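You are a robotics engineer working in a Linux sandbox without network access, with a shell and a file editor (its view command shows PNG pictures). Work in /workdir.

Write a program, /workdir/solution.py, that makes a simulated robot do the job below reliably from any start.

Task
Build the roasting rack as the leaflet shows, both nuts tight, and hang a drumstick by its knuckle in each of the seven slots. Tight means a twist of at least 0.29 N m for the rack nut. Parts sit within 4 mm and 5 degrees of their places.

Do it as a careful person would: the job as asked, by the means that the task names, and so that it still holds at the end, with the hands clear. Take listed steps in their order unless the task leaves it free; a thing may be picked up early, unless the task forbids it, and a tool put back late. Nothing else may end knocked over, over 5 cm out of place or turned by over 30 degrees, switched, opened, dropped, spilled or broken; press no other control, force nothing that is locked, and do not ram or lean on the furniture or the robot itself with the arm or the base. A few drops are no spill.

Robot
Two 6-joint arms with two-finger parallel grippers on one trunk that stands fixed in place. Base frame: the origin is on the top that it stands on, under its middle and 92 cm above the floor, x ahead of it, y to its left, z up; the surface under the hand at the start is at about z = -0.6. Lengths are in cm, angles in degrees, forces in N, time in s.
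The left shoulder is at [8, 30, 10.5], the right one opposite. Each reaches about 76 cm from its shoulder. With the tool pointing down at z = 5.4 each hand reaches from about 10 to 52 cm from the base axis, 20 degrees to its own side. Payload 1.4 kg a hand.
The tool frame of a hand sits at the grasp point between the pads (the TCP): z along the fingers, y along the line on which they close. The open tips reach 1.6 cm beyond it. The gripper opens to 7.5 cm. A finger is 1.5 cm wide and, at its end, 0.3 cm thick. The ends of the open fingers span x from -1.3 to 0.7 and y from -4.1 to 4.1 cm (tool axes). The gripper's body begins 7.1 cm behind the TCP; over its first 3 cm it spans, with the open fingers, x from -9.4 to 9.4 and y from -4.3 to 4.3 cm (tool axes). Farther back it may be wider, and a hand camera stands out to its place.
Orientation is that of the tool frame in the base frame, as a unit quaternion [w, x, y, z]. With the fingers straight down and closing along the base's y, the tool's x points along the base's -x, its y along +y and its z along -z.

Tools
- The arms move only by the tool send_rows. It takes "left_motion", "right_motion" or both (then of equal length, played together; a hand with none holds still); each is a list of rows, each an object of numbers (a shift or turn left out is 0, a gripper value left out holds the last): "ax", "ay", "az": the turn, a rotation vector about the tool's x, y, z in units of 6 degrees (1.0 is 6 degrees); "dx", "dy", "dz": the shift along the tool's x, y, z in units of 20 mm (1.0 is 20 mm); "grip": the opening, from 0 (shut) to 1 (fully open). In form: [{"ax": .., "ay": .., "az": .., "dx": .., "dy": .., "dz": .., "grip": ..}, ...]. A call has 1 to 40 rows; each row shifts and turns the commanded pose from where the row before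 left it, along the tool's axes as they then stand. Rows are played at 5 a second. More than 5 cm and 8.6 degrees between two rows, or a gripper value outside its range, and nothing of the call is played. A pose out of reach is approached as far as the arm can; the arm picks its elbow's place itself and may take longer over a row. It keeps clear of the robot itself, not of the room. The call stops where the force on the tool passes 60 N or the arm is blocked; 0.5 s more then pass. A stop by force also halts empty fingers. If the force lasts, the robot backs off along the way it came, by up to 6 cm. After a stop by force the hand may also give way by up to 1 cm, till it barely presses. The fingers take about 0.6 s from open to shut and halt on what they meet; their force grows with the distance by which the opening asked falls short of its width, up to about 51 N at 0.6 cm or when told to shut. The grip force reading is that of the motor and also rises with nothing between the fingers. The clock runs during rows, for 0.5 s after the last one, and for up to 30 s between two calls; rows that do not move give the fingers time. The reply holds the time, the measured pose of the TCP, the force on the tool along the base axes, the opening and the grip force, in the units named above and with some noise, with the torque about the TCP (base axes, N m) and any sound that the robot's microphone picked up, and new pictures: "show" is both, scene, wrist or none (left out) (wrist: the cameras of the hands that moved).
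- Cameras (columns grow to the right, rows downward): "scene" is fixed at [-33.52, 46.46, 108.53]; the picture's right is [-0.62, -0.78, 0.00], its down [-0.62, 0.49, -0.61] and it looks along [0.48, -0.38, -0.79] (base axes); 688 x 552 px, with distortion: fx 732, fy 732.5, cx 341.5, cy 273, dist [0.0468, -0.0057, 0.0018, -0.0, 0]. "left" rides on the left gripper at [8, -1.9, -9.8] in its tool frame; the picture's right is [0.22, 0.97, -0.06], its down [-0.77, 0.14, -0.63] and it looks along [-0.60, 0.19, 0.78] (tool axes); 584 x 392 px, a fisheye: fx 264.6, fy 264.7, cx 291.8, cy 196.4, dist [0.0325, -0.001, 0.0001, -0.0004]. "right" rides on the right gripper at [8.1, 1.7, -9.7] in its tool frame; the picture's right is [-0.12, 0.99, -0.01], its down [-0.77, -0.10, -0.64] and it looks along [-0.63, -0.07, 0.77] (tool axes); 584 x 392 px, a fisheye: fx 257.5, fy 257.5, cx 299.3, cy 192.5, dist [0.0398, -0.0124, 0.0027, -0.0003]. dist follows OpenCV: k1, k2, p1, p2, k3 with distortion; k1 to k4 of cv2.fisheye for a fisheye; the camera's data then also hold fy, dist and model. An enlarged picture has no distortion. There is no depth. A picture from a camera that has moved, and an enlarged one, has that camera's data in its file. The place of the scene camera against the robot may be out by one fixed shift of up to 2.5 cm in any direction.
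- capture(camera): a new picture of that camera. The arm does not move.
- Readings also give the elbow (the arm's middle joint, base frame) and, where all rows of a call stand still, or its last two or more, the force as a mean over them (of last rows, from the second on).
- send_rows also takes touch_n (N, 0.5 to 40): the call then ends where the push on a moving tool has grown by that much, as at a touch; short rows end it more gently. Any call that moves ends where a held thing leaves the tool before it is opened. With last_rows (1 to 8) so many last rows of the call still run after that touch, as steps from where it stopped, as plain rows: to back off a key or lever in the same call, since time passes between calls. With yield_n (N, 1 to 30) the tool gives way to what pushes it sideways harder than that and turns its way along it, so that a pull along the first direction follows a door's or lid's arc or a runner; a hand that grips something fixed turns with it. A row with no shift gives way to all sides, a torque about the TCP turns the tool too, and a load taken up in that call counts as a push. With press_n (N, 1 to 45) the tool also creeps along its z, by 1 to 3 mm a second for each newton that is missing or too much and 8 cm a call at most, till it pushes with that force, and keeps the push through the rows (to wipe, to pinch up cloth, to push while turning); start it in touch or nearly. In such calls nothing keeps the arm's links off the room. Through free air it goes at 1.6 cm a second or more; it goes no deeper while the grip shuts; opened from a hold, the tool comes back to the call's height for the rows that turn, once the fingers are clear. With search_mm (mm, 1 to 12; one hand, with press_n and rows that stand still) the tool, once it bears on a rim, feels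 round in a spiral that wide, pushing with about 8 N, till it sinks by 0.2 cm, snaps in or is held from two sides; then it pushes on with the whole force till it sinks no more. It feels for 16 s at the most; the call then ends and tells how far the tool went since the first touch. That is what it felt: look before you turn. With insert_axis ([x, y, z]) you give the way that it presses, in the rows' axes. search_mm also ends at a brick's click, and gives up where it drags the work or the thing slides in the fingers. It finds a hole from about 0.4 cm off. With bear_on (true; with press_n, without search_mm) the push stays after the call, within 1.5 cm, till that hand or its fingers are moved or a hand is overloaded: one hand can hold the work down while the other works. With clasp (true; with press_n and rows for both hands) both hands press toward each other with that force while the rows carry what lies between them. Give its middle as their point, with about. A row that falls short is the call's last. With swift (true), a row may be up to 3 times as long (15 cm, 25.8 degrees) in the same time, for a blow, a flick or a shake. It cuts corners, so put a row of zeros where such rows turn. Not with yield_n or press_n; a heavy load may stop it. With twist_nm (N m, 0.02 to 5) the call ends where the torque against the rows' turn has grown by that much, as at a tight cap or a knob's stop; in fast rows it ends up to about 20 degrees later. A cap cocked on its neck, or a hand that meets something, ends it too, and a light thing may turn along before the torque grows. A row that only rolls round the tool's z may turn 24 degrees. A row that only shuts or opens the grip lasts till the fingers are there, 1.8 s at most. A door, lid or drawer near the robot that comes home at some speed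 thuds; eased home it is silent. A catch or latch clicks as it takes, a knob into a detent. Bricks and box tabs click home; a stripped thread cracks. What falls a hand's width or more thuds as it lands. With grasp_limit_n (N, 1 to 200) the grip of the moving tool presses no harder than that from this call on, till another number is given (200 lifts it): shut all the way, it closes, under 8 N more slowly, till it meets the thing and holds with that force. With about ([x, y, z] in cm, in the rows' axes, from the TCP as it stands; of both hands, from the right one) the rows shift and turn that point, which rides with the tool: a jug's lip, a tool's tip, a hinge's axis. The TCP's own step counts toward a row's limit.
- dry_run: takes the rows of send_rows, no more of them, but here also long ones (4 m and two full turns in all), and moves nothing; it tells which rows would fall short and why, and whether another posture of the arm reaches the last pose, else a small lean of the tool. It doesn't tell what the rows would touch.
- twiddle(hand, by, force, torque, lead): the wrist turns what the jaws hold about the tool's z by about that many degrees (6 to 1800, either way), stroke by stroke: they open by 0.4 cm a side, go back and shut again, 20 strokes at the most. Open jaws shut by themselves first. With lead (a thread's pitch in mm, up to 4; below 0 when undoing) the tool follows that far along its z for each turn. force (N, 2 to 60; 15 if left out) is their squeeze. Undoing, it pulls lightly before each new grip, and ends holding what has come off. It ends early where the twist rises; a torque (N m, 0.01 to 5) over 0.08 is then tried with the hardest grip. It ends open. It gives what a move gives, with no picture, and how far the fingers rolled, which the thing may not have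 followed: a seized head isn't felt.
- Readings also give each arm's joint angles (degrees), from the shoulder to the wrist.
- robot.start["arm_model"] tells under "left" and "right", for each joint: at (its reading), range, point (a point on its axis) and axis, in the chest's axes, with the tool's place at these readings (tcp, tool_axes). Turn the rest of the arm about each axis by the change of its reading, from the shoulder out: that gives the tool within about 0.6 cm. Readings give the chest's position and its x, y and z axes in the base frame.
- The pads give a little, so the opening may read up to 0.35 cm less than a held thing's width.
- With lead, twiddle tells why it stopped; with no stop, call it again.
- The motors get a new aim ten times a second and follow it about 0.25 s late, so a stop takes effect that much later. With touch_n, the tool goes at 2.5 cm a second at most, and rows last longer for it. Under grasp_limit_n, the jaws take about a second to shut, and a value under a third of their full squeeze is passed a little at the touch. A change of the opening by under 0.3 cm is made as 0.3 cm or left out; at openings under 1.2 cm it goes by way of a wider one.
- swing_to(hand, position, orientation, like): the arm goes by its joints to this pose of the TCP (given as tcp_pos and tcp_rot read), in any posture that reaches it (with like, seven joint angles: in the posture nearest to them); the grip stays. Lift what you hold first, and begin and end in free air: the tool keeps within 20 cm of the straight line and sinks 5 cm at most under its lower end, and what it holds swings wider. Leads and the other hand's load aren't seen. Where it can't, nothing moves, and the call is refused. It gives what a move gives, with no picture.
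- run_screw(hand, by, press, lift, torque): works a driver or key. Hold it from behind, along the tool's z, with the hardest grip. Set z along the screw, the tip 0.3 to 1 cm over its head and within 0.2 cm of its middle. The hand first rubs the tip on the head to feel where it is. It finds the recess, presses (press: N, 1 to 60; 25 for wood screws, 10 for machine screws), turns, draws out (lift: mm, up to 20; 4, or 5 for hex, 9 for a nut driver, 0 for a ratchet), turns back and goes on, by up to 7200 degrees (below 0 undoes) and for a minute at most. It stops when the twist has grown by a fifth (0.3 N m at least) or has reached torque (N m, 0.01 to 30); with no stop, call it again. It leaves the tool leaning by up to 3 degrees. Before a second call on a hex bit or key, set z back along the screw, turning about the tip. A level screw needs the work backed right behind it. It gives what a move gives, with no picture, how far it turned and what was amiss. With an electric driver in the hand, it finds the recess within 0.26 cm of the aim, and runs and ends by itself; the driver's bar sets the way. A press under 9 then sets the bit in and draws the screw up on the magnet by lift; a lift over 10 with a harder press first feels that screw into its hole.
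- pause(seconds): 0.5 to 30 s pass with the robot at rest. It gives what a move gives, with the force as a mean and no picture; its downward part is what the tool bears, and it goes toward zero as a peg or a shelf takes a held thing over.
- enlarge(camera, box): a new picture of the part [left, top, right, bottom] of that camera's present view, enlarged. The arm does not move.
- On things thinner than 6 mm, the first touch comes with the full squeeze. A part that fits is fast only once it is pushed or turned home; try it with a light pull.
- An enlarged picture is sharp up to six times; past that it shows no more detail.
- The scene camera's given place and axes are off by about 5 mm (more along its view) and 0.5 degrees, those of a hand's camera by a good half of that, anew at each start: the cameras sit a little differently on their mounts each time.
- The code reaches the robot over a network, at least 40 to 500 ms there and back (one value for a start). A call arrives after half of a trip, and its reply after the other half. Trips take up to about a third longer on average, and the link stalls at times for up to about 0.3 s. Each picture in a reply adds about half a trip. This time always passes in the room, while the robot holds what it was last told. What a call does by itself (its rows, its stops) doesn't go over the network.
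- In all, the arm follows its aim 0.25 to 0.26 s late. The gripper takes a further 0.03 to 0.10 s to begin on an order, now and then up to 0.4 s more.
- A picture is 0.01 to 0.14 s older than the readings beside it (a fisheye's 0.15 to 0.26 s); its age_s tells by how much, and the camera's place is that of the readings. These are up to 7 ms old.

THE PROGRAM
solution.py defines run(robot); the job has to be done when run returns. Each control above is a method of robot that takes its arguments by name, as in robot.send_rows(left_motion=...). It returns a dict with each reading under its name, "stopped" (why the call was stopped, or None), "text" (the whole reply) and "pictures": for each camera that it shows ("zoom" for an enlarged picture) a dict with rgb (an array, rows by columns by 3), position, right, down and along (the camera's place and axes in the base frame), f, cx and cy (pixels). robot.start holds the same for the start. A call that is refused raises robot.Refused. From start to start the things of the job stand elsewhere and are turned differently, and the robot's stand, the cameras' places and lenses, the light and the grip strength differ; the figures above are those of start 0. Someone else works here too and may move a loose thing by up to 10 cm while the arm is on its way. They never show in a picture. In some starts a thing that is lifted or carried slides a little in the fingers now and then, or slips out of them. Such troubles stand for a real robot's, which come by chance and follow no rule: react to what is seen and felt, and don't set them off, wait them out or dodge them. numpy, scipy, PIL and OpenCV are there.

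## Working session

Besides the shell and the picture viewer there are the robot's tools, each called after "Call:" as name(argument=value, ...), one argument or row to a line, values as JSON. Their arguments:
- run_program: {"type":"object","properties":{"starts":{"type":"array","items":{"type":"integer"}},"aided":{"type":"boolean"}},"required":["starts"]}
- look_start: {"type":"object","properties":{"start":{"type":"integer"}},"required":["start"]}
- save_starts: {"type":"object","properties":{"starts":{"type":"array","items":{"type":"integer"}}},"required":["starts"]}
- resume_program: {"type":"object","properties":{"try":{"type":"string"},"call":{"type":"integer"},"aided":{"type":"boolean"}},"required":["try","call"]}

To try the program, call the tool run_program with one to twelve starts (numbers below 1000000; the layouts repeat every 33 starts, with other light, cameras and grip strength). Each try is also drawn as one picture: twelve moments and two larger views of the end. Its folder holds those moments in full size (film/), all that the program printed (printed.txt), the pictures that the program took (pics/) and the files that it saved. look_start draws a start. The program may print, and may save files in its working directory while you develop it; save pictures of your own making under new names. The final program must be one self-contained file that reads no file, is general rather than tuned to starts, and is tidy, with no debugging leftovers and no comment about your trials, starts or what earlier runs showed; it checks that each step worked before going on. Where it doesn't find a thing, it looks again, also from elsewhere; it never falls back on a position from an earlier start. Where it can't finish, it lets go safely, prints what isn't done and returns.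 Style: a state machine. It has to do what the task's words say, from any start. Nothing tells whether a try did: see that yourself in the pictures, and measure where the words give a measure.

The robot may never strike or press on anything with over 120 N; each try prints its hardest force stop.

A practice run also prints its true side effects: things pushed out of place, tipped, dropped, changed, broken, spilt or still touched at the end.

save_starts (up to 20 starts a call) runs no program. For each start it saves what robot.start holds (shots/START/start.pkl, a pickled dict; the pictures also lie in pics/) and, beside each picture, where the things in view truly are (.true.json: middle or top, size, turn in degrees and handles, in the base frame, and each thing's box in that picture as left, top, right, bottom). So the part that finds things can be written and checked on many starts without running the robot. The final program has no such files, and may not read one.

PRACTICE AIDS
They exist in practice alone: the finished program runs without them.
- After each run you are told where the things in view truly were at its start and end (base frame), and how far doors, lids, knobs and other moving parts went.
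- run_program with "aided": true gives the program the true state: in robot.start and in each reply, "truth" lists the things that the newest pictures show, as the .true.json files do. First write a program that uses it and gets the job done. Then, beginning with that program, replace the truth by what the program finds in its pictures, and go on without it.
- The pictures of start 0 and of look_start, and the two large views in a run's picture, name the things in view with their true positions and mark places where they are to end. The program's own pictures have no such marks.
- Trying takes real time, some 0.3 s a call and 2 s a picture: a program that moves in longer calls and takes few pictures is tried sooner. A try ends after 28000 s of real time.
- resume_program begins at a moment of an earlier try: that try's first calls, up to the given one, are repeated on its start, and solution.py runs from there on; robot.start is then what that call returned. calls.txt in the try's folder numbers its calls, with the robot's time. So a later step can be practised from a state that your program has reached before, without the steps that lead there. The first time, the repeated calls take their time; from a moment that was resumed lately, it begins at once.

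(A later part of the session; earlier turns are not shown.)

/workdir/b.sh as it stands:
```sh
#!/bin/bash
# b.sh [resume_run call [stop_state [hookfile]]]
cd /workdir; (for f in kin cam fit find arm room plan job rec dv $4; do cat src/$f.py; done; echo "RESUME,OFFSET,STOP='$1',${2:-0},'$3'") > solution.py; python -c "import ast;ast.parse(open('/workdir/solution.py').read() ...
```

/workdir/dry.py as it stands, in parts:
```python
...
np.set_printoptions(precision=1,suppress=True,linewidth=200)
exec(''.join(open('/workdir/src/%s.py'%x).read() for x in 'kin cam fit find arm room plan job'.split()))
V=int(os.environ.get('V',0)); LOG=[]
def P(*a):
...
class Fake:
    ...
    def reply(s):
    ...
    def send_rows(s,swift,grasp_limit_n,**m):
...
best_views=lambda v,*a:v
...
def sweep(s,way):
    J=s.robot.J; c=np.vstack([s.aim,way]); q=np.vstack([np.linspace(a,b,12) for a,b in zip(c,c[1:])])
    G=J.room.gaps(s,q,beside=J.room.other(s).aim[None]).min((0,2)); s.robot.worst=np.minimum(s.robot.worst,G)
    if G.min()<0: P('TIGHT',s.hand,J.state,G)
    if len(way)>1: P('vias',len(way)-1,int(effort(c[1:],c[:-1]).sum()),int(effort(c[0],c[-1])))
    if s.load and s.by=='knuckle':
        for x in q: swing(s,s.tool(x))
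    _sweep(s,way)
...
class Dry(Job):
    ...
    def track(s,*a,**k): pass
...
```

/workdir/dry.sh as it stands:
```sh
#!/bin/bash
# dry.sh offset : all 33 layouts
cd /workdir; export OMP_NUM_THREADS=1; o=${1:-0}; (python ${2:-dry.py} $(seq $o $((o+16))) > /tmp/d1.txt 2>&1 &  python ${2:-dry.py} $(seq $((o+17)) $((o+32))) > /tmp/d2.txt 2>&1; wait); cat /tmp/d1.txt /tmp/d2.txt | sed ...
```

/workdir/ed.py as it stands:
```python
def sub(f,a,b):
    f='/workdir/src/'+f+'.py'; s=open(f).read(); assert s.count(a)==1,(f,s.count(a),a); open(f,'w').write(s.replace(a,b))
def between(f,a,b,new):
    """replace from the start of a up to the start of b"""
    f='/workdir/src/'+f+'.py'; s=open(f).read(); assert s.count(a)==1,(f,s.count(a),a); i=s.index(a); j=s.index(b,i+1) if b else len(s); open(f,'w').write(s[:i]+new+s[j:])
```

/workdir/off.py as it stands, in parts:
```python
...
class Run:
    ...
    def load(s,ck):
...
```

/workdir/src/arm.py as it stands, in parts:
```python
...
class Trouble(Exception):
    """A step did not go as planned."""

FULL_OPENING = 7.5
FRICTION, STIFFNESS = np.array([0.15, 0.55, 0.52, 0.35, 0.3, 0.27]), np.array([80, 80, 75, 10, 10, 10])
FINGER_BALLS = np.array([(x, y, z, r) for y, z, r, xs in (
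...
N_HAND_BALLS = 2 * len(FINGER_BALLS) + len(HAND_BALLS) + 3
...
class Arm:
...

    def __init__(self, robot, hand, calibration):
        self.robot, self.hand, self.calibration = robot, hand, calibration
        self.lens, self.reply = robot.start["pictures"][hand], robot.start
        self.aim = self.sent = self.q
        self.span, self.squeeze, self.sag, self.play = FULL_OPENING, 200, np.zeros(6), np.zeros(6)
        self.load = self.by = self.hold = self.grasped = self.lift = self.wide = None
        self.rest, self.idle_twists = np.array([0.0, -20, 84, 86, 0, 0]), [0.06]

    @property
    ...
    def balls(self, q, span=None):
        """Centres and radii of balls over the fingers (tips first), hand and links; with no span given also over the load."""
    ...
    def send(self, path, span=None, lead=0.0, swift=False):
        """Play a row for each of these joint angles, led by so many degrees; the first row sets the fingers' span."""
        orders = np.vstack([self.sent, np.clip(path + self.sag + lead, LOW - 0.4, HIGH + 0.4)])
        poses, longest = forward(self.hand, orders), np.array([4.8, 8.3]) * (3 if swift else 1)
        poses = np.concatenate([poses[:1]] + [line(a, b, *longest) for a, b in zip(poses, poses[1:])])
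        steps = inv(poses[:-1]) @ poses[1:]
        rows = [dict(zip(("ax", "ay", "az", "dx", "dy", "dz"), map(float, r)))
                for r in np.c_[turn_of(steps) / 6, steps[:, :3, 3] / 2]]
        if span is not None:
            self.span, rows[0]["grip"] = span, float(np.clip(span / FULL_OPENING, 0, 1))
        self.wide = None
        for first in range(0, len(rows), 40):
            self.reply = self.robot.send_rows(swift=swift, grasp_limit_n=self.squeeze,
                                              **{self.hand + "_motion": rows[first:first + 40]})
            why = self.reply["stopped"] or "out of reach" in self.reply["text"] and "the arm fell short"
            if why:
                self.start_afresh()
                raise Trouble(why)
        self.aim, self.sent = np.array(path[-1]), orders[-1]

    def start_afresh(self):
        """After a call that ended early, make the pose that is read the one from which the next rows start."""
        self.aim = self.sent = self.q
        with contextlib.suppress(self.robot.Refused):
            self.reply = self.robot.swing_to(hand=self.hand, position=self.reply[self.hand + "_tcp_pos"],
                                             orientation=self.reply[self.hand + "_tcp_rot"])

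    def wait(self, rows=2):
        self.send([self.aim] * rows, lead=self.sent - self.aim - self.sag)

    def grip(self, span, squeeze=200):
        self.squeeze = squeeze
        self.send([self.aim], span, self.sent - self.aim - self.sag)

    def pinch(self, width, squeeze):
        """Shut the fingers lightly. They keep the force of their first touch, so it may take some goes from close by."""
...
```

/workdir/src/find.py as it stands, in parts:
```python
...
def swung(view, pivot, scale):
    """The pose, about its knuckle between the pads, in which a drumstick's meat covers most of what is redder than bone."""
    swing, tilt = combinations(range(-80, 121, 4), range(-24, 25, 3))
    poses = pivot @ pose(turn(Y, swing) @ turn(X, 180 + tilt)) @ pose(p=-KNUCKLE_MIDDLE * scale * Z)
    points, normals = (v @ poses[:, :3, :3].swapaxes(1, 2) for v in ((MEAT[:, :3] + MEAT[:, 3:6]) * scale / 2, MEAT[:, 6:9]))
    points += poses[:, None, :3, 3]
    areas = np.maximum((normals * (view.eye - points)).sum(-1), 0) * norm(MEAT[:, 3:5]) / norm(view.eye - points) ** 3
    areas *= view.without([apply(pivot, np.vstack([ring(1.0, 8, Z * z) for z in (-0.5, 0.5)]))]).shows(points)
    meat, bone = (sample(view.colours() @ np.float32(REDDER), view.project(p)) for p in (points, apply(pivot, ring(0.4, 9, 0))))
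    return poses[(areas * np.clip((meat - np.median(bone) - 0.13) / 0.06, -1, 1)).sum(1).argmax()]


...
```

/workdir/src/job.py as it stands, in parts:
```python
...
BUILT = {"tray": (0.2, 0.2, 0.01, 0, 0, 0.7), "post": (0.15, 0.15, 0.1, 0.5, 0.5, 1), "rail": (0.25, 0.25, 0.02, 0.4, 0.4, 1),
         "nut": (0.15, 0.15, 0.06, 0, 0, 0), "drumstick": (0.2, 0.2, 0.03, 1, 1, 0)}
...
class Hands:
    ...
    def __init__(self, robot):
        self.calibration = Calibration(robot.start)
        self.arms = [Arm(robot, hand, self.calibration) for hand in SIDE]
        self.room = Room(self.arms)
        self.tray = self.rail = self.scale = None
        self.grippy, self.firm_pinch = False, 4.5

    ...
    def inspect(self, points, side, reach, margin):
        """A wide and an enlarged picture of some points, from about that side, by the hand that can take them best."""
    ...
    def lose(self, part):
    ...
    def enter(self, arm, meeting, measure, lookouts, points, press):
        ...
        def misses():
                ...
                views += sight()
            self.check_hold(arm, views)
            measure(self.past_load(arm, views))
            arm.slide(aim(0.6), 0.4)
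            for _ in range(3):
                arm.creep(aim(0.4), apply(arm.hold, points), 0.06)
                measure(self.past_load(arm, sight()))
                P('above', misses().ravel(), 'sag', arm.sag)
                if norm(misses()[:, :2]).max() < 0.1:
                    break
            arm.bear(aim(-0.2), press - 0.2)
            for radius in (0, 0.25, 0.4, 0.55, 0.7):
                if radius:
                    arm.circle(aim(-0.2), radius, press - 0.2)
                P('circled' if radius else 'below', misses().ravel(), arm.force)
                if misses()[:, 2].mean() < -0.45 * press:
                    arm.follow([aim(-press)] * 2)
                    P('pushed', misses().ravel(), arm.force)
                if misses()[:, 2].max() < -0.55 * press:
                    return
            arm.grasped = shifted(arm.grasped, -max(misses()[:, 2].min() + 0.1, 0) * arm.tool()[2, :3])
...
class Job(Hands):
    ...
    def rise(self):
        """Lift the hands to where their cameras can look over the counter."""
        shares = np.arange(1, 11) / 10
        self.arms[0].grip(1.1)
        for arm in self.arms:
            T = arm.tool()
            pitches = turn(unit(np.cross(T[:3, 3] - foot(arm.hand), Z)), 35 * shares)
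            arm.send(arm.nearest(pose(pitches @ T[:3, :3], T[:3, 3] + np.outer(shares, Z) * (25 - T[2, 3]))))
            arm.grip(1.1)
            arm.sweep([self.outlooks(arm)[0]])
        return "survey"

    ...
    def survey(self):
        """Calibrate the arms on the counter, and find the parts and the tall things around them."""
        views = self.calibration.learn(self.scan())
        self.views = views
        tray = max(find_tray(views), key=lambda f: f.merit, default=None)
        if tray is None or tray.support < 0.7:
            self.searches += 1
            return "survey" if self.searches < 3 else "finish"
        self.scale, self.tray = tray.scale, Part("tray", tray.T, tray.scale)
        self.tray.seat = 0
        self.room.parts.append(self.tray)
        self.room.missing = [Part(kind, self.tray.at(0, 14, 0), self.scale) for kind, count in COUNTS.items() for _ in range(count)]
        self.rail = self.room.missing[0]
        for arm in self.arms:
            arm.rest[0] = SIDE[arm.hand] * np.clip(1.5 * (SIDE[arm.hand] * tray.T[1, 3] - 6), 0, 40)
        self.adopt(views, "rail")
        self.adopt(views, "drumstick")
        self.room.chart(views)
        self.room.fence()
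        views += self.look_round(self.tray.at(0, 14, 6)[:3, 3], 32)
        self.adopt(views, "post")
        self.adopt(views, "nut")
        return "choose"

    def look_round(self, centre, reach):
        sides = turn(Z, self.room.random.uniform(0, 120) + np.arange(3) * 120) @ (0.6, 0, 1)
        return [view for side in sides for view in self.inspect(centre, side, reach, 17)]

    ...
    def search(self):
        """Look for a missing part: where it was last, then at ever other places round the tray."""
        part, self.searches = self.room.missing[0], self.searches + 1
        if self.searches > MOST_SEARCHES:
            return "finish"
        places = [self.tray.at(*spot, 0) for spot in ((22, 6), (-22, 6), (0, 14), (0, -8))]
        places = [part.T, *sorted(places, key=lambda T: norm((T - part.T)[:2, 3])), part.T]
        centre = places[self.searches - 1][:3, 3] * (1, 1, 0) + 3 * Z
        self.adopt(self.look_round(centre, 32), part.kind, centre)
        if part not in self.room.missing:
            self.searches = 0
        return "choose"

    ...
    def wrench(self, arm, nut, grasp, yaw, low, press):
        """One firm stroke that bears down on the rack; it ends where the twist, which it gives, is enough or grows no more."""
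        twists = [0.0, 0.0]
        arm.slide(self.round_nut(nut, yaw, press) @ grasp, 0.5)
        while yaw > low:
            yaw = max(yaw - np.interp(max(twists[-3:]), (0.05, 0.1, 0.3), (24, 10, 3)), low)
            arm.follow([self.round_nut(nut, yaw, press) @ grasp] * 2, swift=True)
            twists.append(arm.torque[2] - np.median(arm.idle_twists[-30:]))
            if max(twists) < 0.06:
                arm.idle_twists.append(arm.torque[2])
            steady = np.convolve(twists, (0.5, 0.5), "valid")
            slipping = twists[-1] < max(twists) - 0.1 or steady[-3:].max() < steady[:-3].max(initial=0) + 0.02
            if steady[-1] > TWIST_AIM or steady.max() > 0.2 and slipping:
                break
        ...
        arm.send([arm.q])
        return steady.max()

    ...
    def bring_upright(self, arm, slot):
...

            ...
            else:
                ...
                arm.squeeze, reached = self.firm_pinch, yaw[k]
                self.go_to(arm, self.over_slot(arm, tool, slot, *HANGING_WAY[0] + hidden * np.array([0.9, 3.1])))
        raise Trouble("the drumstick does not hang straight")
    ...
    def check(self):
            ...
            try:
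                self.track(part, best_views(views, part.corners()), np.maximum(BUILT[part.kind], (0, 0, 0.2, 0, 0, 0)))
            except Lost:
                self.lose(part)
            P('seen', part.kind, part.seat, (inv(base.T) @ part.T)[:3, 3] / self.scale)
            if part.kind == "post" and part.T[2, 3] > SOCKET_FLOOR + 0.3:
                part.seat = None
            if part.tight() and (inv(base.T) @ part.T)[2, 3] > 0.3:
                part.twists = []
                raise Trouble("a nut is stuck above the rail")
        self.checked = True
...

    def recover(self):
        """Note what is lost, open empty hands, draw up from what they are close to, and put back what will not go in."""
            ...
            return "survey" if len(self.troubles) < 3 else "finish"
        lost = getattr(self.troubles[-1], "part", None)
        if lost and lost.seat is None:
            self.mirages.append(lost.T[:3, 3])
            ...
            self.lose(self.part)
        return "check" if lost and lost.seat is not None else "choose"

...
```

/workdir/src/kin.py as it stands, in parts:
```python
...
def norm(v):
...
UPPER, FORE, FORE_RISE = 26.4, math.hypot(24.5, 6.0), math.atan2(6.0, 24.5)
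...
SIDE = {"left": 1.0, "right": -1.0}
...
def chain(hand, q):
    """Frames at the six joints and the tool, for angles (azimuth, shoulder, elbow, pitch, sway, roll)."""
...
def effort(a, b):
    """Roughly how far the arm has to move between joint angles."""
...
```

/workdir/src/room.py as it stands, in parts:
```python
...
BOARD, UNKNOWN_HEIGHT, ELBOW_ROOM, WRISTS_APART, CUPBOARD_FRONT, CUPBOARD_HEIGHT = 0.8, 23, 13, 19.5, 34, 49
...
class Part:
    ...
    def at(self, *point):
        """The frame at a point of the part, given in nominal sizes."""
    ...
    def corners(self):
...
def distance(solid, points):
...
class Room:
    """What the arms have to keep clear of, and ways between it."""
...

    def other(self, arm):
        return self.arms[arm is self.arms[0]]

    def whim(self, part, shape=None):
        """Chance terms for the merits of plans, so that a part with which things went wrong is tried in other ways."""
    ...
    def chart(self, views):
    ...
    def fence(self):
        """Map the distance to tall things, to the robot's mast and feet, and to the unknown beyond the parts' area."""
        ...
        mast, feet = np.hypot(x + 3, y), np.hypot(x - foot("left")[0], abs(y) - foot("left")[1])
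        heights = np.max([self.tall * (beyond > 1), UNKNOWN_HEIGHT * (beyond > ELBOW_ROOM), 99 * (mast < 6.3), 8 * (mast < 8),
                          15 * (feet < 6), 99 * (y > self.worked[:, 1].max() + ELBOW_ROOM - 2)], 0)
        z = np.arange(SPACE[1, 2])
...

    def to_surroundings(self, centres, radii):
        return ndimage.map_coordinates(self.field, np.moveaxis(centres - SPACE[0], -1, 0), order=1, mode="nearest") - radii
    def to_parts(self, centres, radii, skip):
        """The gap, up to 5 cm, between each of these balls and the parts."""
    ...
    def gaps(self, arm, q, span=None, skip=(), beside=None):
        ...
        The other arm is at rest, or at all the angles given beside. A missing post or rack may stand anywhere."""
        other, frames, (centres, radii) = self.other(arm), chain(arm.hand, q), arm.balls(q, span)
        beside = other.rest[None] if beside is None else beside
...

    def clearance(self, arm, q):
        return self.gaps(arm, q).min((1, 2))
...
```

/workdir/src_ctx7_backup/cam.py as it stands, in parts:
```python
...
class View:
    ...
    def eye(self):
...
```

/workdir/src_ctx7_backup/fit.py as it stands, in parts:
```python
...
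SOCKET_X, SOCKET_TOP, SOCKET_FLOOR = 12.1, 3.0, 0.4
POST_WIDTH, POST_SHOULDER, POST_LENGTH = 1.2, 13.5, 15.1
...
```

```bash
cd /workdir && cat > a_.py <<'E'
import pickle,glob,re,numpy as np,os
for d in sorted(glob.glob('runs/0[123]*')):
    if not os.path.exists(d+'/log.pkl') or not os.path.exists(d+'/out.txt'): continue
    try: L=pickle.load(open(d+'/log.pkl','rb'))
    except Exception: continue
    out=open(d+'/out.txt').read().split('\n')
    for i,(n,k,r) in enumerate(L):
        if i and 'left the tool' in (r.get('stopped') or ''):
            h='left' if 'left_motion' in k else 'right'
            j=max([a for a in range(1,i) if L[a][0]=='send_rows' and h+'_motion' in L[a][1] and L[a][1][h+'_motion'][0].get('grip',0)>0],default=0)
            f=[l for l in out if ' fetch ' in l and int(l[1:l.index(']')])<=i][-1:]
            ad=[l for l in out if ' adopt ' in l and int(l[1:l.index(']')])>i][:1]
            print(d[5:],i,f and f[0].split()[2],'moved',np.round(np.subtract(r[h+'_tcp_pos'],L[j][2][h+'_tcp_pos'])),re.sub(' +',' ',ad[0])[:70] if ad else '')
E
python a_.py; sed -n 60,140p dry.py; cat drop.py
```

```text
015_start0 14 [] moved [  9.  31. -22.] 
019_start0 17 [] moved [-11.  14.  -3.] 
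020_start0 20 [] moved [-11.  18.  -2.] 
023_start2 803 drumstick moved [-16. -40.  10.] [818] adopt drumstick [ 10.22 -17.3 2.43] [-1. 0.01 -0.01] 0.34 0.57
023_start2 837 drumstick moved [ 5.  9. 23.] [862] adopt drumstick [13.87 8.35 3.47] [-0.64 0.77 0.01] 0.38 0.67
024_start56 736 drumstick moved [ -3.  20. -17.] [754] adopt drumstick [18.25 29.39 2.08] [ 0.11 0.99 -0.08] 0.46 0.82
024_start56 739 drumstick moved [ -2.  20. -11.] [754] adopt drumstick [18.25 29.39 2.08] [ 0.11 0.99 -0.08] 0.46 0.82
024_start65 868 drumstick moved [1. 4. 8.] 
025_start56 158 [] moved [0. 0. 0.] 
025_start56 218 [] moved [0. 0. 0.] 
025_start56 256 [] moved [0. 0. 0.] 
025_start56 313 [] moved [0. 0. 0.] 
025_start56 416 [] moved [0. 0. 0.] 
025_start56 452 [] moved [0. 0. 0.] 
025_start56 494 [] moved [0. 0. 0.] 
025_start56 552 [] moved [0. 0. 0.] 
025_start56 586 [] moved [-0.  0. -0.] 
025_start56 641 [] moved [ 0. -0.  0.] 
025_start56 696 [] moved [0. 0. 0.] 
025_start56 750 [] moved [0. 0. 0.] 
025_start56 784 [] moved [0. 0. 0.] 
025_start56 813 [] moved [ 0.  0. -0.] 
025_start56 817 [] moved [-1. -3. 14.] 
025_start58 103 [] moved [0. 0. 0.] 
025_start65 116 [] moved [0. 0. 0.] 
025_start65 153 [] moved [0. 0. 0.] 
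026_start42 831 knuckle moved [ 0. -5. 13.] [845] adopt drumstick [13.95 -2.02 2.46] [-0.39 -0.92 -0.05] 0.51 0.84
026_start42 896 knuckle moved [-1.  5. 13.] [905] adopt drumstick [ 28.33 -53.42 1.57] [ 0.44 -0.88 -0.18] 0.49 0.
026_start42 916 knuckle moved [-1.  5. 13.] [928] adopt drumstick [ 16.16 -25.4 2.08] [ 0.19 -0.98 -0.08] 0.39 0.7
026_start42 980 knuckle moved [ 0. -4. 13.] 
026_start48 872 knuckle moved [-1. -5. 13.] [886] adopt drumstick [17.88 22.02 1.42] [-0.24 0.95 -0.19] 0.51 0.86
026_start48 895 knuckle moved [ 0.  5. 13.] [907] adopt drumstick [ 31.32 -54.36 1.34] [-0.08 -0.97 -0.21] 0.46 0.
026_start48 988 knuckle moved [-1. -5. 13.] [1002] adopt drumstick [33.79 27.79 1.28] [ 0.38 0.92 -0.1 ] 0.46 0.78
026_start48 1019 knuckle moved [-1.  1. 17.] 
026_start65 805 knuckle moved [-0.  5. 12.] 
030_start51 149 rail moved [ 18. -38. -21.] [162] adopt rail [43.39 -3.14 2.27] [-0. -0. 1.] 0.57 0.92
030_start51 200 rail moved [ -6.  26. -19.] [214] adopt rail [18.86 -4.75 2.12] [-0. 0. 1.] 0.61 0.96
030_start51 711 nut moved [-1.  2. -0.] 
030_start59 141 rail moved [ 23.  -9. -11.] [155] adopt rail [ 46.45 -17.45 2.16] [-0.02 -0. 1. ] 0.72 0.97
            if 'yaw' not in t: continue
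            R=turn(Z,t['yaw']); lo,hi=np.array(t['foot_top_z'])-z0
            if nm=='drip tray': p=s.tray=Part('tray',pose(R,c*(1,1,0)),k); p.seat=0
            elif nm=='slotted rail': p=s.rail=Part('rail',pose(R@turn(Z,180*rnd.integers(2)),(*c[:2],hi)),k)
            elif nm in('rack post','rack nut'): p=Part(nm[5:],pose(R,(*c[:2],lo)),k)
            elif nm=='chicken drumstick': p=Part('drumstick',pose(turn(Z,t['yaw']-90)@turn(Y,95),c)@pose(p=4.55*k*Z),k)
            else: continue
            s.room.parts.append(p)
        for arm in s.arms: arm.rest[0]=SIDE[arm.hand]*np.clip(1.5*(SIDE[arm.hand]*s.tray.T[1,3]-6),0,40)
        s.room.fence(); s.setup(); return 'choose'
    def setup(s): pass
    def track(s,*a,**k): pass
    def grips(s,*a): return True
    def search(s):
        s.room.parts.append(s.room.missing.pop(0)); return 'choose'
    def seize(s,plan,by):
        s.by=by; Job.seize(s,plan,by); a=plan.arm; a.alpha=lean_of(a.hold[:3,2]); a.lam=s.rnd.choice([2,10,20,40])
    def check_hold(s,arm,views): pass
    def past_load(s,arm,views): return views
    def check_swing(s,arm,views):
        swing(arm,arm.tool()); T=leaning(0,arm.alpha,np.zeros(3),0.); arm.hold=inv(T)@dangle(T,arm.grasped); return True
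def test(n,cls=Dry):
    LOG.clear(); r=Fake(n); r.J=J=cls(r); J.n=n; t=time.process_time()
    import io,contextlib
    with contextlib.redirect_stdout(sys.stdout if V else io.StringIO()): J.run()
    m=' '.join('%s%s%.1f'%(a[1][0],a[3][0].upper(),a[4]) for a in LOG if a[0]=='fetch')
    tr=collections.Counter(str(a[2])[:28] for a in LOG if a[0]=='TROUBLE')
    print(n,m,'st',['%d%s'%(a[1]-a[2],'' if a[4] is None else 'b') for a in LOG if a[0]=='stroke'],'NB'*sum(a[0]=='NO BRACE' for a in LOG),'up',sum(a[0]=='upright' for a in LOG),r.worst,'lim',sum(a[0]=='LIMIT' for a in LOG),'%ds'%(time.process_time()-t),dict(tr) or '',flush=True)
    return J
MOST_TROUBLES=6; FRICTION=FRICTION*0
if __name__=='__main__':
    for n in sys.argv[1:]: test(int(n))
# drop.py starts... : dry run in which one part of each kind falls at a random place
import sys
exec(open('/workdir/dry.py').read().replace("if __name__=='__main__'","if 0"))
class D(Dry):
    def setup(s): s.todo={'post':s.rnd.integers(2),'nut':s.rnd.integers(2),'drumstick':s.rnd.integers(7)}; s.notes=[]
    def fetch(s,plan):
        Dry.fetch(s,plan); p=plan.part; k=p.kind
        if s.todo.get(k)==len(s.room.fitted(k)):
            del s.todo[k]; rnd=s.rnd
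            while 1:
                a=rnd.uniform(0,1.2); c=p.T[:3,3]*(1-a)+a*s.tray.at(rnd.uniform(-12,12),0,0)[:3,3]+rnd.normal(0,4,3); loc=apply(inv(s.tray.T),c*(1,1,0))
                inn=(abs(loc[:2])<TRAY_HALF*s.scale).all(); c[2]=.4*inn; tilt={'post':90,'drumstick':95,'nut':rnd.choice([0,90,180])}[k]
                T=spun(p,turn(Z,rnd.uniform(0,360))@turn(Y,tilt),[c])[0]
                if s.room.overlap(p,T)<0 and s.room.to_surroundings(apply(T,p.balls[:,:3]),p.balls[:,3]).min()>0: break
            p.T=p.was=T; plan.arm.load=None; plan.arm.grip(3); s.room.fence(); s.notes.append('%s%d%s(%d,%d)'%(k[0],tilt,'T'*int(inn),*c[:2])); raise Trouble('drop')
MOST_TROUBLES=12
for n in sys.argv[1:]:
    import io
    with contextlib.redirect_stdout(sys.stdout if V else io.StringIO()): J=test(int(n),D)
    tr=collections.Counter(str(a[1])[:6]+':'+str(a[2])[:26] for a in LOG if a[0]=='TROUBLE' and str(a[2])!='drop')
    print(n,'ok  ' if all(p.seat is not None for p in J.room.parts) and not J.missing else 'FAIL',*J.notes,'sh',sum(a[0]=='shift' for a in LOG),dict(tr),flush=True)
```

```bash
cd /workdir && cp -r src src_ctx8_backup && cat > /tmp/e.py <<'E'
import sys; sys.path.insert(0,'/workdir')
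from ed import *
# 1, 2: resync both arms, back out
sub('arm','''    def __init__(self, robot, hand, calibration):
        self.robot, self.hand, self.calibration = robot, hand, calibration
''','''    def __init__(self, robot, hand, calibration):
        self.robot, self.hand, self.calibration, self.other = robot, hand, calibration, None
''')
sub('arm','''        self.rest, self.idle_twists = np.array([0.0, -20, 84, 86, 0, 0]), [0.06]
''','''        self.rest, self.idle_twists, self.trail = np.array([0.0, -20, 84, 86, 0, 0]), [0.06], [self.aim]
''')
between('arm','''        if span is not None:
            self.span, rows[0]''','''    def wait(self''','''        if span is not None:
            self.span, self.trail, rows[0]["grip"] = span, [], float(np.clip(span / FULL_OPENING, 0, 1))
        self.wide = None
        for first in range(0, len(rows), 40):
            self.reply = self.robot.send_rows(swift=swift, grasp_limit_n=self.squeeze,
                                              **{self.hand + "_motion": rows[first:first + 40]})
            if self.reply["stopped"] or "out of reach" in self.reply["text"]:
                trouble = Trouble(self.reply["stopped"]) if self.reply["stopped"] else Barred(self)
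                self.trail += list(path[:effort(np.array(path), self.q).argmin()])
                self.start_afresh(self.reply)
                self.other.start_afresh(self.reply)
                raise trouble
        self.aim, self.sent, self.trail = np.array(path[-1]), orders[-1], [*self.trail, *path][-12:]

    def start_afresh(self, reply):
        """After a call of either arm that ended early, make the pose that is read the one from which the next rows start."""
        self.reply = reply
        self.aim = self.sent = self.q
        with contextlib.suppress(self.robot.Refused):
            self.reply = self.robot.swing_to(hand=self.hand, position=reply[self.hand + "_tcp_pos"],
                                             orientation=reply[self.hand + "_tcp_rot"])

    def back_out(self):
        """Go back along the last stretch of the way."""
        self.send([self.aim, *self.trail[:-13:-1]])

''')
sub('arm','''FULL_OPENING = 7.5
''','''class Barred(Trouble):
    def __init__(self, arm):
        super().__init__(f"the {arm.hand} arm fell short")
        self.arm = arm


FULL_OPENING = 7.5
''')
sub('job','''        self.room = Room(self.arms)
''','''        self.arms[0].other, self.arms[1].other = self.arms[::-1]
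        self.room = Room(self.arms)
''')
import re
for f in ('job','room','plan'):
    p='/workdir/src/%s.py'%f; s=open(p).read()
    s=re.sub(r'(self\.room|room|self)\.other\(arm\)','arm.other',s); open(p,'w').write(s)
sub('room','''    def other(self, arm):
        return self.arms[arm is self.arms[0]]

''','')
# 3: room to the other arm
between('room','''        other, frames, (centres, radii) =''','''    def clearance''','''        def from_upper(shoulder):
            offsets = (centres - shoulder[:, None, :3, 3]) @ shoulder[:, :3, :3]
            return norm(offsets - np.clip(offsets, 0, UPPER * Z)) - radii - 5.6

        other, frames, (centres, radii) = arm.other, chain(arm.hand, q), arm.balls(q, span)
        beside = other.rest[None] if beside is None else beside
        (others, sizes), spare = other.balls(beside, FULL_OPENING), 3.5 if norm(beside - other.rest).max() <= 1 else 1
        apart = spatial.distance.cdist(centres.reshape(-1, 3), others.reshape(-1, 3)) - np.tile(sizes, len(others))
        apart = np.minimum(apart.min(1).reshape(len(q), -1) - radii - spare, from_upper(chain(other.hand, beside[:1])[1]))
        wrists = spatial.distance.cdist(frames[4][:, :3, 3], chain(other.hand, beside)[4][:, :3, 3]).min(1, keepdims=True)
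        wrist_out = ((frames[5] - frames[0])[:, :3, 3] * frames[0][:, :3, 0]).sum(1)
        floor = POST_LENGTH + 2 if any(p.kind in ("post", "tray") for p in self.missing) else BOARD
        return np.stack([self.to_parts(centres, radii, [arm.load, *skip]), self.to_surroundings(centres, radii),
                         centres[..., 2] - floor - radii, apart, wrists - WRISTS_APART + 0 * radii,
                         np.where(np.arange(len(radii)) < N_HAND_BALLS, from_upper(frames[1]), wrist_out[:, None] - 2)], 1)

''')
sub('job','tray.T[1, 3] - 6), 0, 40)','tray.T[1, 3] + 17), 0, 40)')
# swing
sub('find','''    return poses[(areas * np.clip((meat - np.median(bone) - 0.13) / 0.06, -1, 1)).sum(1).argmax()]''',
'''    covered = (areas * np.clip((meat - np.median(bone) - 0.13) / 0.06, -1, 1)).sum(1)
    return poses[(np.maximum(covered, 1e-9) * np.exp(-0.6 * np.arccos(np.clip(poses[:, 2, 2], -1, 1)))).argmax()]''')
sub('find','''in which a drumstick's meat covers most of what is redder than bone."""''','''in which a drumstick's meat covers most of what is redder than bone.

    Of poses that do so about equally, it is the straightest."""''')
sub('job','''hidden * np.array([0.9, 3.1])''','''hidden * np.array([0.9, 3.1 + max(straight, 0) / 10])''')
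# enter
sub('job','''                if norm(misses()[:, :2]).max() < 0.1:
                    break
''','''                if norm(misses()[:, :2]).max() < 0.1:
                    break
            if norm(misses()[:, :2]).max() > 0.45:
                raise Trouble(f"the {arm.load.kind} does not get over its place")
''')
# wrench
sub('job','''            yaw = max(yaw - np.interp(max(twists[-3:]), (0.05, 0.1, 0.3), (24, 10, 3)), low)''',
'''            yaw = max(yaw - np.interp(max(twists[-3:]), (0.05, 0.1, 0.3), (10 if nut.twists else 24, 10, 3)), low)''')
# check
between('job','''            try:
                self.track(part, best_views(views''','''            P('seen',''','''            if not self.find_fitted(part, views):
                self.lose(part)
''')
sub('job','''            if part.kind == "post" and part.T[2, 3] > SOCKET_FLOOR + 0.3:
                part.seat = None
''','''            if part.kind == "post" and part.T[2, 3] > SOCKET_FLOOR + 0.3:
                part.seat = None
            if part.kind == "nut" and part.seat and norm((part.T - base.at(part.seat, 0, 0))[:2, 3]) > 0.7:
                part.seat, part.turns, part.twists = None, 0, []
''')
sub('job','''    def recover(self):''','''    def find_fitted(self, part, views):
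        """Find a part of the rack in these views or, failing that, in closer ones from other sides."""
        for look in range(3):
            if look:
                views = self.look_round(part.corners().mean(0), 16, 5 if part.kind != "post" else 9)
            with contextlib.suppress(Lost):
                self.track(part, best_views(views, part.corners()), np.maximum(BUILT[part.kind], (0, 0, 0.2, 0, 0, 0)))
                return True
        return False

    def recover(self):''')
sub('job','''    def look_round(self, centre, reach):''','''    def look_round(self, centre, reach=32, margin=17):''')
sub('job','''self.inspect(centre, side, reach, 17)''','''self.inspect(centre, side, reach, margin)''')
sub('job','''6)[:3, 3], 32)''','''6)[:3, 3])''')
sub('job','''self.look_round(centre, 32)''','''self.look_round(centre)''')
sub('job','''        lost = getattr(self.troubles[-1], "part", None)
''','''        lost, barred = (getattr(self.troubles[-1], name, None) for name in ("part", "arm"))
        if barred:
            with contextlib.suppress(Trouble):
                barred.back_out()
''')
sub('job','''        return "check" if lost and lost.seat is not None else "choose"''','''        return "check" if any(part and part.seat is not None for part in (lost, self.part)) else "choose"''')
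E
python /tmp/e.py && sed -i 's/J.room.other(s)/s.other/; s/tray.T\[1,3\]-6)/tray.T[1,3]+17)/' dry.py && ./b.sh && time ./dry.sh
```

```text
0 rL0.9 kR0.1 st ['190b', '160b'] up 16 [ 0.6 -1.8 2.6 2.8 1.4 0.9] 19s 
1 rR0.9 rR0.8 st ['120b', '150b'] up 18 [ 0.9 -0.2 2.5 2.9 1.5 2.3] 28s 
2 pL0.5 rR0.9 kR0.4 st ['90b', '110b'] up 19 [ 1. -0.7 2.4 1.6 2. 1.2] 30s 
3 rR1.0 rL0.9 kL0.1 st ['130b', '150b'] up 17 [ 1.1 -1.8 2.5 5.4 1.8 1.1] 27s 
4 rL1.0 rR1.0 st ['190b', '180b'] up 16 [ 1. -1. 2.4 1.7 1.5 4.1] 27s 
5 rR1.0 st ['190b', '190b'] up 15 [ 0.9 -0.9 2.7 2. 1.1 1.3] 18s 
6 rR1.0 st ['150b', '160b'] up 17 [ 0.9 -1.8 2.8 1.6 1.9 2.1] 29s 
7 rR0.9 kL0.4 st ['120b', '140b'] up 16 [ 1.1 -0.2 2. 2.3 3.2 1.8] 27s 
8 rL0.9 st ['150b', '150b'] up 16 [ 1.1 -0.4 2.7 6. 2.6 1.3] 21s 
9 pL0.5 rR1.0 rR0.9 kR0.6 st ['110b', '110b'] up 20 [ 1.1 -0.4 2.7 0.8 3. 1.3] 38s 
10 rL1.0 rR1.0 st ['180b', '180b'] up 15 [ 1. -1.2 2.7 3.1 3. 3.6] 32s 
11 rR0.9 kR0.5 st ['100b', '150b'] up 18 [ 0.9 -0.6 2.5 2.7 3.1 2.3] 23s 
12 rL0.9 kR0.3 st ['170b', '190b'] up 14 [ 0.9 -1.9 2.6 3.2 1.5 0.9] 29s 
13 rR1.0 rR1.0 st ['180b', '170b'] up 14 [ 1.1 -1.9 2.7 3.8 1.9 2.2] 25s 
14 rR1.0 rR0.7 st ['180b', '130b'] up 17 [ 1. -1.2 2.7 1.9 2.4 2.7] 21s 
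15 pL0.1 rR0.9 st ['130b', '140b'] up 19 [1. 0. 2.4 1.6 2.8 2.4] 22s 
16 pL0.1 rL0.8 rR0.7 kR-0.1 st ['90b', '140b'] up 17 [1.1 0.2 2.4 2.1 4.2 1. ] 20s 
17 pL0.6 rR1.0 kL0.3 st ['150b', '120b'] up 16 [ 0.9 -0.4 2.8 2.6 2.2 2.1] 23s 
18 rR0.9 st ['150b', '150b'] up 14 [ 0.9 -1.8 2.6 4.1 1.2 1.2] 20s 
19 rR1.0 st ['180b', '150b'] up 16 [ 0.9 -0.3 2.8 3.1 2.5 2.7] 24s 
20 rR1.0 st ['210b', '160b'] up 17 [ 1. -0.3 2.5 1.9 2.4 2.5] 22s 
21 rR1.0 st ['180b', '200b'] up 16 [ 0.7 -0. 2.4 2.9 1.9 3.4] 27s 
22 rR0.9 st ['120b', '150b'] up 16 [ 1. -0.5 2.7 3.3 1.9 2.2] 20s 
23 rL1.0 rR0.8 kL0.4 dL0.8 kL0.6 st ['130b', '110b'] up 17 [ 1.1 -1.8 2.3 5.3 3.1 2.5] 32s 
24 rR1.0 kR0.3 kR0.2 st ['180b', '170'] up 17 [ 1.2 -0.4 2.7 3.1 5.4 2.9] 20s 
25 rL1.0 rR0.7 dR-0.0 st ['160b', '140b'] up 16 [ 1.1 -1.8 2.3 3.7 1.5 0.2] 35s 
26 rR0.9 rR0.7 st ['190b', '200'] up 14 [0.9 0.5 2.8 3.9 7.3 2. ] 22s 
27 rL0.9 st ['160b', '150b'] up 18 [ 0.9 -1.8 2.5 6.2 2.2 0.9] 28s 
28 rR1.0 st ['180b', '160b'] up 15 [ 1. -1.8 2.6 3. 1.2 2.8] 19s 
29 rR1.0 kR0.6 st ['180b', '180b'] up 15 [ 0.9 -0. 2.7 1. 2. 3.2] 25s 
30 rL1.0 st ['150b', '160b'] up 17 [ 1.1 -1.8 2.5 4.4 1.4 1.9] 26s 
31 rR0.9 rR0.9 st ['170b', '150'] up 15 [ 1. -0.6 2.6 1.9 5.3 2.9] 19s 
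32 rR0.7 rR0.8 kR0.6 kR0.3 kR0.1 st ['140b', '140'] up 18 [ 1.1 -0.3 2.7 2.2 8.2 0.7] 25s 
real	7m27.575s
user	13m59.204s
sys	0m1.471s
```

```bash
cd /workdir && cat > /tmp/e.py <<'E'
import sys; sys.path.insert(0,'/workdir')
from ed import *
sub('job','''        for arm in self.arms:
            arm.rest[0] = SIDE[arm.hand] * np.clip(1.5 * (SIDE[arm.hand] * tray.T[1, 3] + 17), 0, 40)
''','')
sub('job','''        self.room.chart(views)
        self.room.fence()
''','''        self.room.chart(views)
        self.room.fence()
        self.room.choose_rests()
''')
sub('room','''    def to_surroundings(self''','''    def choose_rests(self):
        """Turn each arm's resting pose outward, as far as there is room."""
        for arm in self.arms:
            rests = arm.rest + np.outer(range(0, 36, 5), SIDE[arm.hand] * np.eye(6)[0])
            arm.rest = rests[np.cumprod(self.to_surroundings(*arm.balls(rests[1:], FULL_OPENING)).min(1) > 1).sum()]

    def to_surroundings(self''')
E
python /tmp/e.py && sed -i '/arm.rest\[0\]=SIDE/d; s/s.room.fence(); s.setup()/s.room.fence(); s.room.choose_rests(); P("rest",[a.rest[0] for a in s.arms]); s.setup()/' dry.py && ./b.sh && V=1 python dry.py 29 32 0 | grep -E "rest|TROUBLE|^[0-9]" | cut -c1-200
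```

```text
rest [np.float64(5.0), np.float64(-35.0)]
29 pL1.0 pR1.0 rR1.0 nR2.3 nL2.3 kR1.2 kR1.2 kR1.2 kR1.0 kL0.8 kL0.9 kR0.4 st ['180b', '180b']  up 15 [ 0.9 -0.   2.4  0.4  2.   4.9] lim 0 19s 
rest [np.float64(5.0), np.float64(-35.0)]
32 pR1.0 pR1.0 rR0.7 rR0.8 nR2.2 nR1.7 kR1.0 kR0.8 kL0.7 kR0.6 kR1.1 kR0.3 kR0.1 st ['140b', '140']  up 18 [ 1.1 -0.3  2.7  2.6  7.1  0.7] lim 0 26s 
rest [np.float64(15.0), np.float64(-35.0)]
0 pL1.0 pR1.0 rL0.9 nR2.3 nL2.2 kR1.1 kL1.1 kR1.1 kR1.0 kL0.8 kL0.7 kR0.1 st ['190b', '160b']  up 16 [0.6 0.3 2.5 2.8 1.4 0.9] lim 0 17s 
```

```bash
cd /workdir && cat > /tmp/e.py <<'E'
import sys; sys.path.insert(0,'/workdir')
from ed import *
sub('room','''99 * (y > self.worked[:, 1].max() + ELBOW_ROOM - 2)], 0)''','''99 * (y > wall)], 0)''')
sub('room','''        heights = np.max([self.tall''','''        wall = max(self.worked[:, 1].max() + ELBOW_ROOM - 2, self.worked[4:, 1].max() + ELBOW_ROOM + 5)
        heights = np.max([self.tall''')
E
python /tmp/e.py && ./b.sh && V=1 python dry.py 29 0 | grep -E "rest|TROUBLE|^[0-9]" | cut -c1-200
```

```text
rest [np.float64(5.0), np.float64(-35.0)]
29 pL1.0 pR1.0 rR1.0 nR2.3 nL2.3 kR1.2 kR1.2 kR1.2 kR1.0 kL0.8 kL0.9 kR0.4 st ['180b', '180b']  up 15 [ 0.9 -0.   2.4  0.4  2.   4.9] lim 0 20s 
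rest [np.float64(35.0), np.float64(-35.0)]
0 pL1.0 pR1.0 rL0.9 nR2.3 nL2.2 kR1.1 kL1.1 kR1.1 kR1.0 kL0.8 kL0.7 kR0.1 st ['190b', '160b']  up 16 [0.6 0.3 2.6 2.8 1.4 0.9] lim 0 17s 
```

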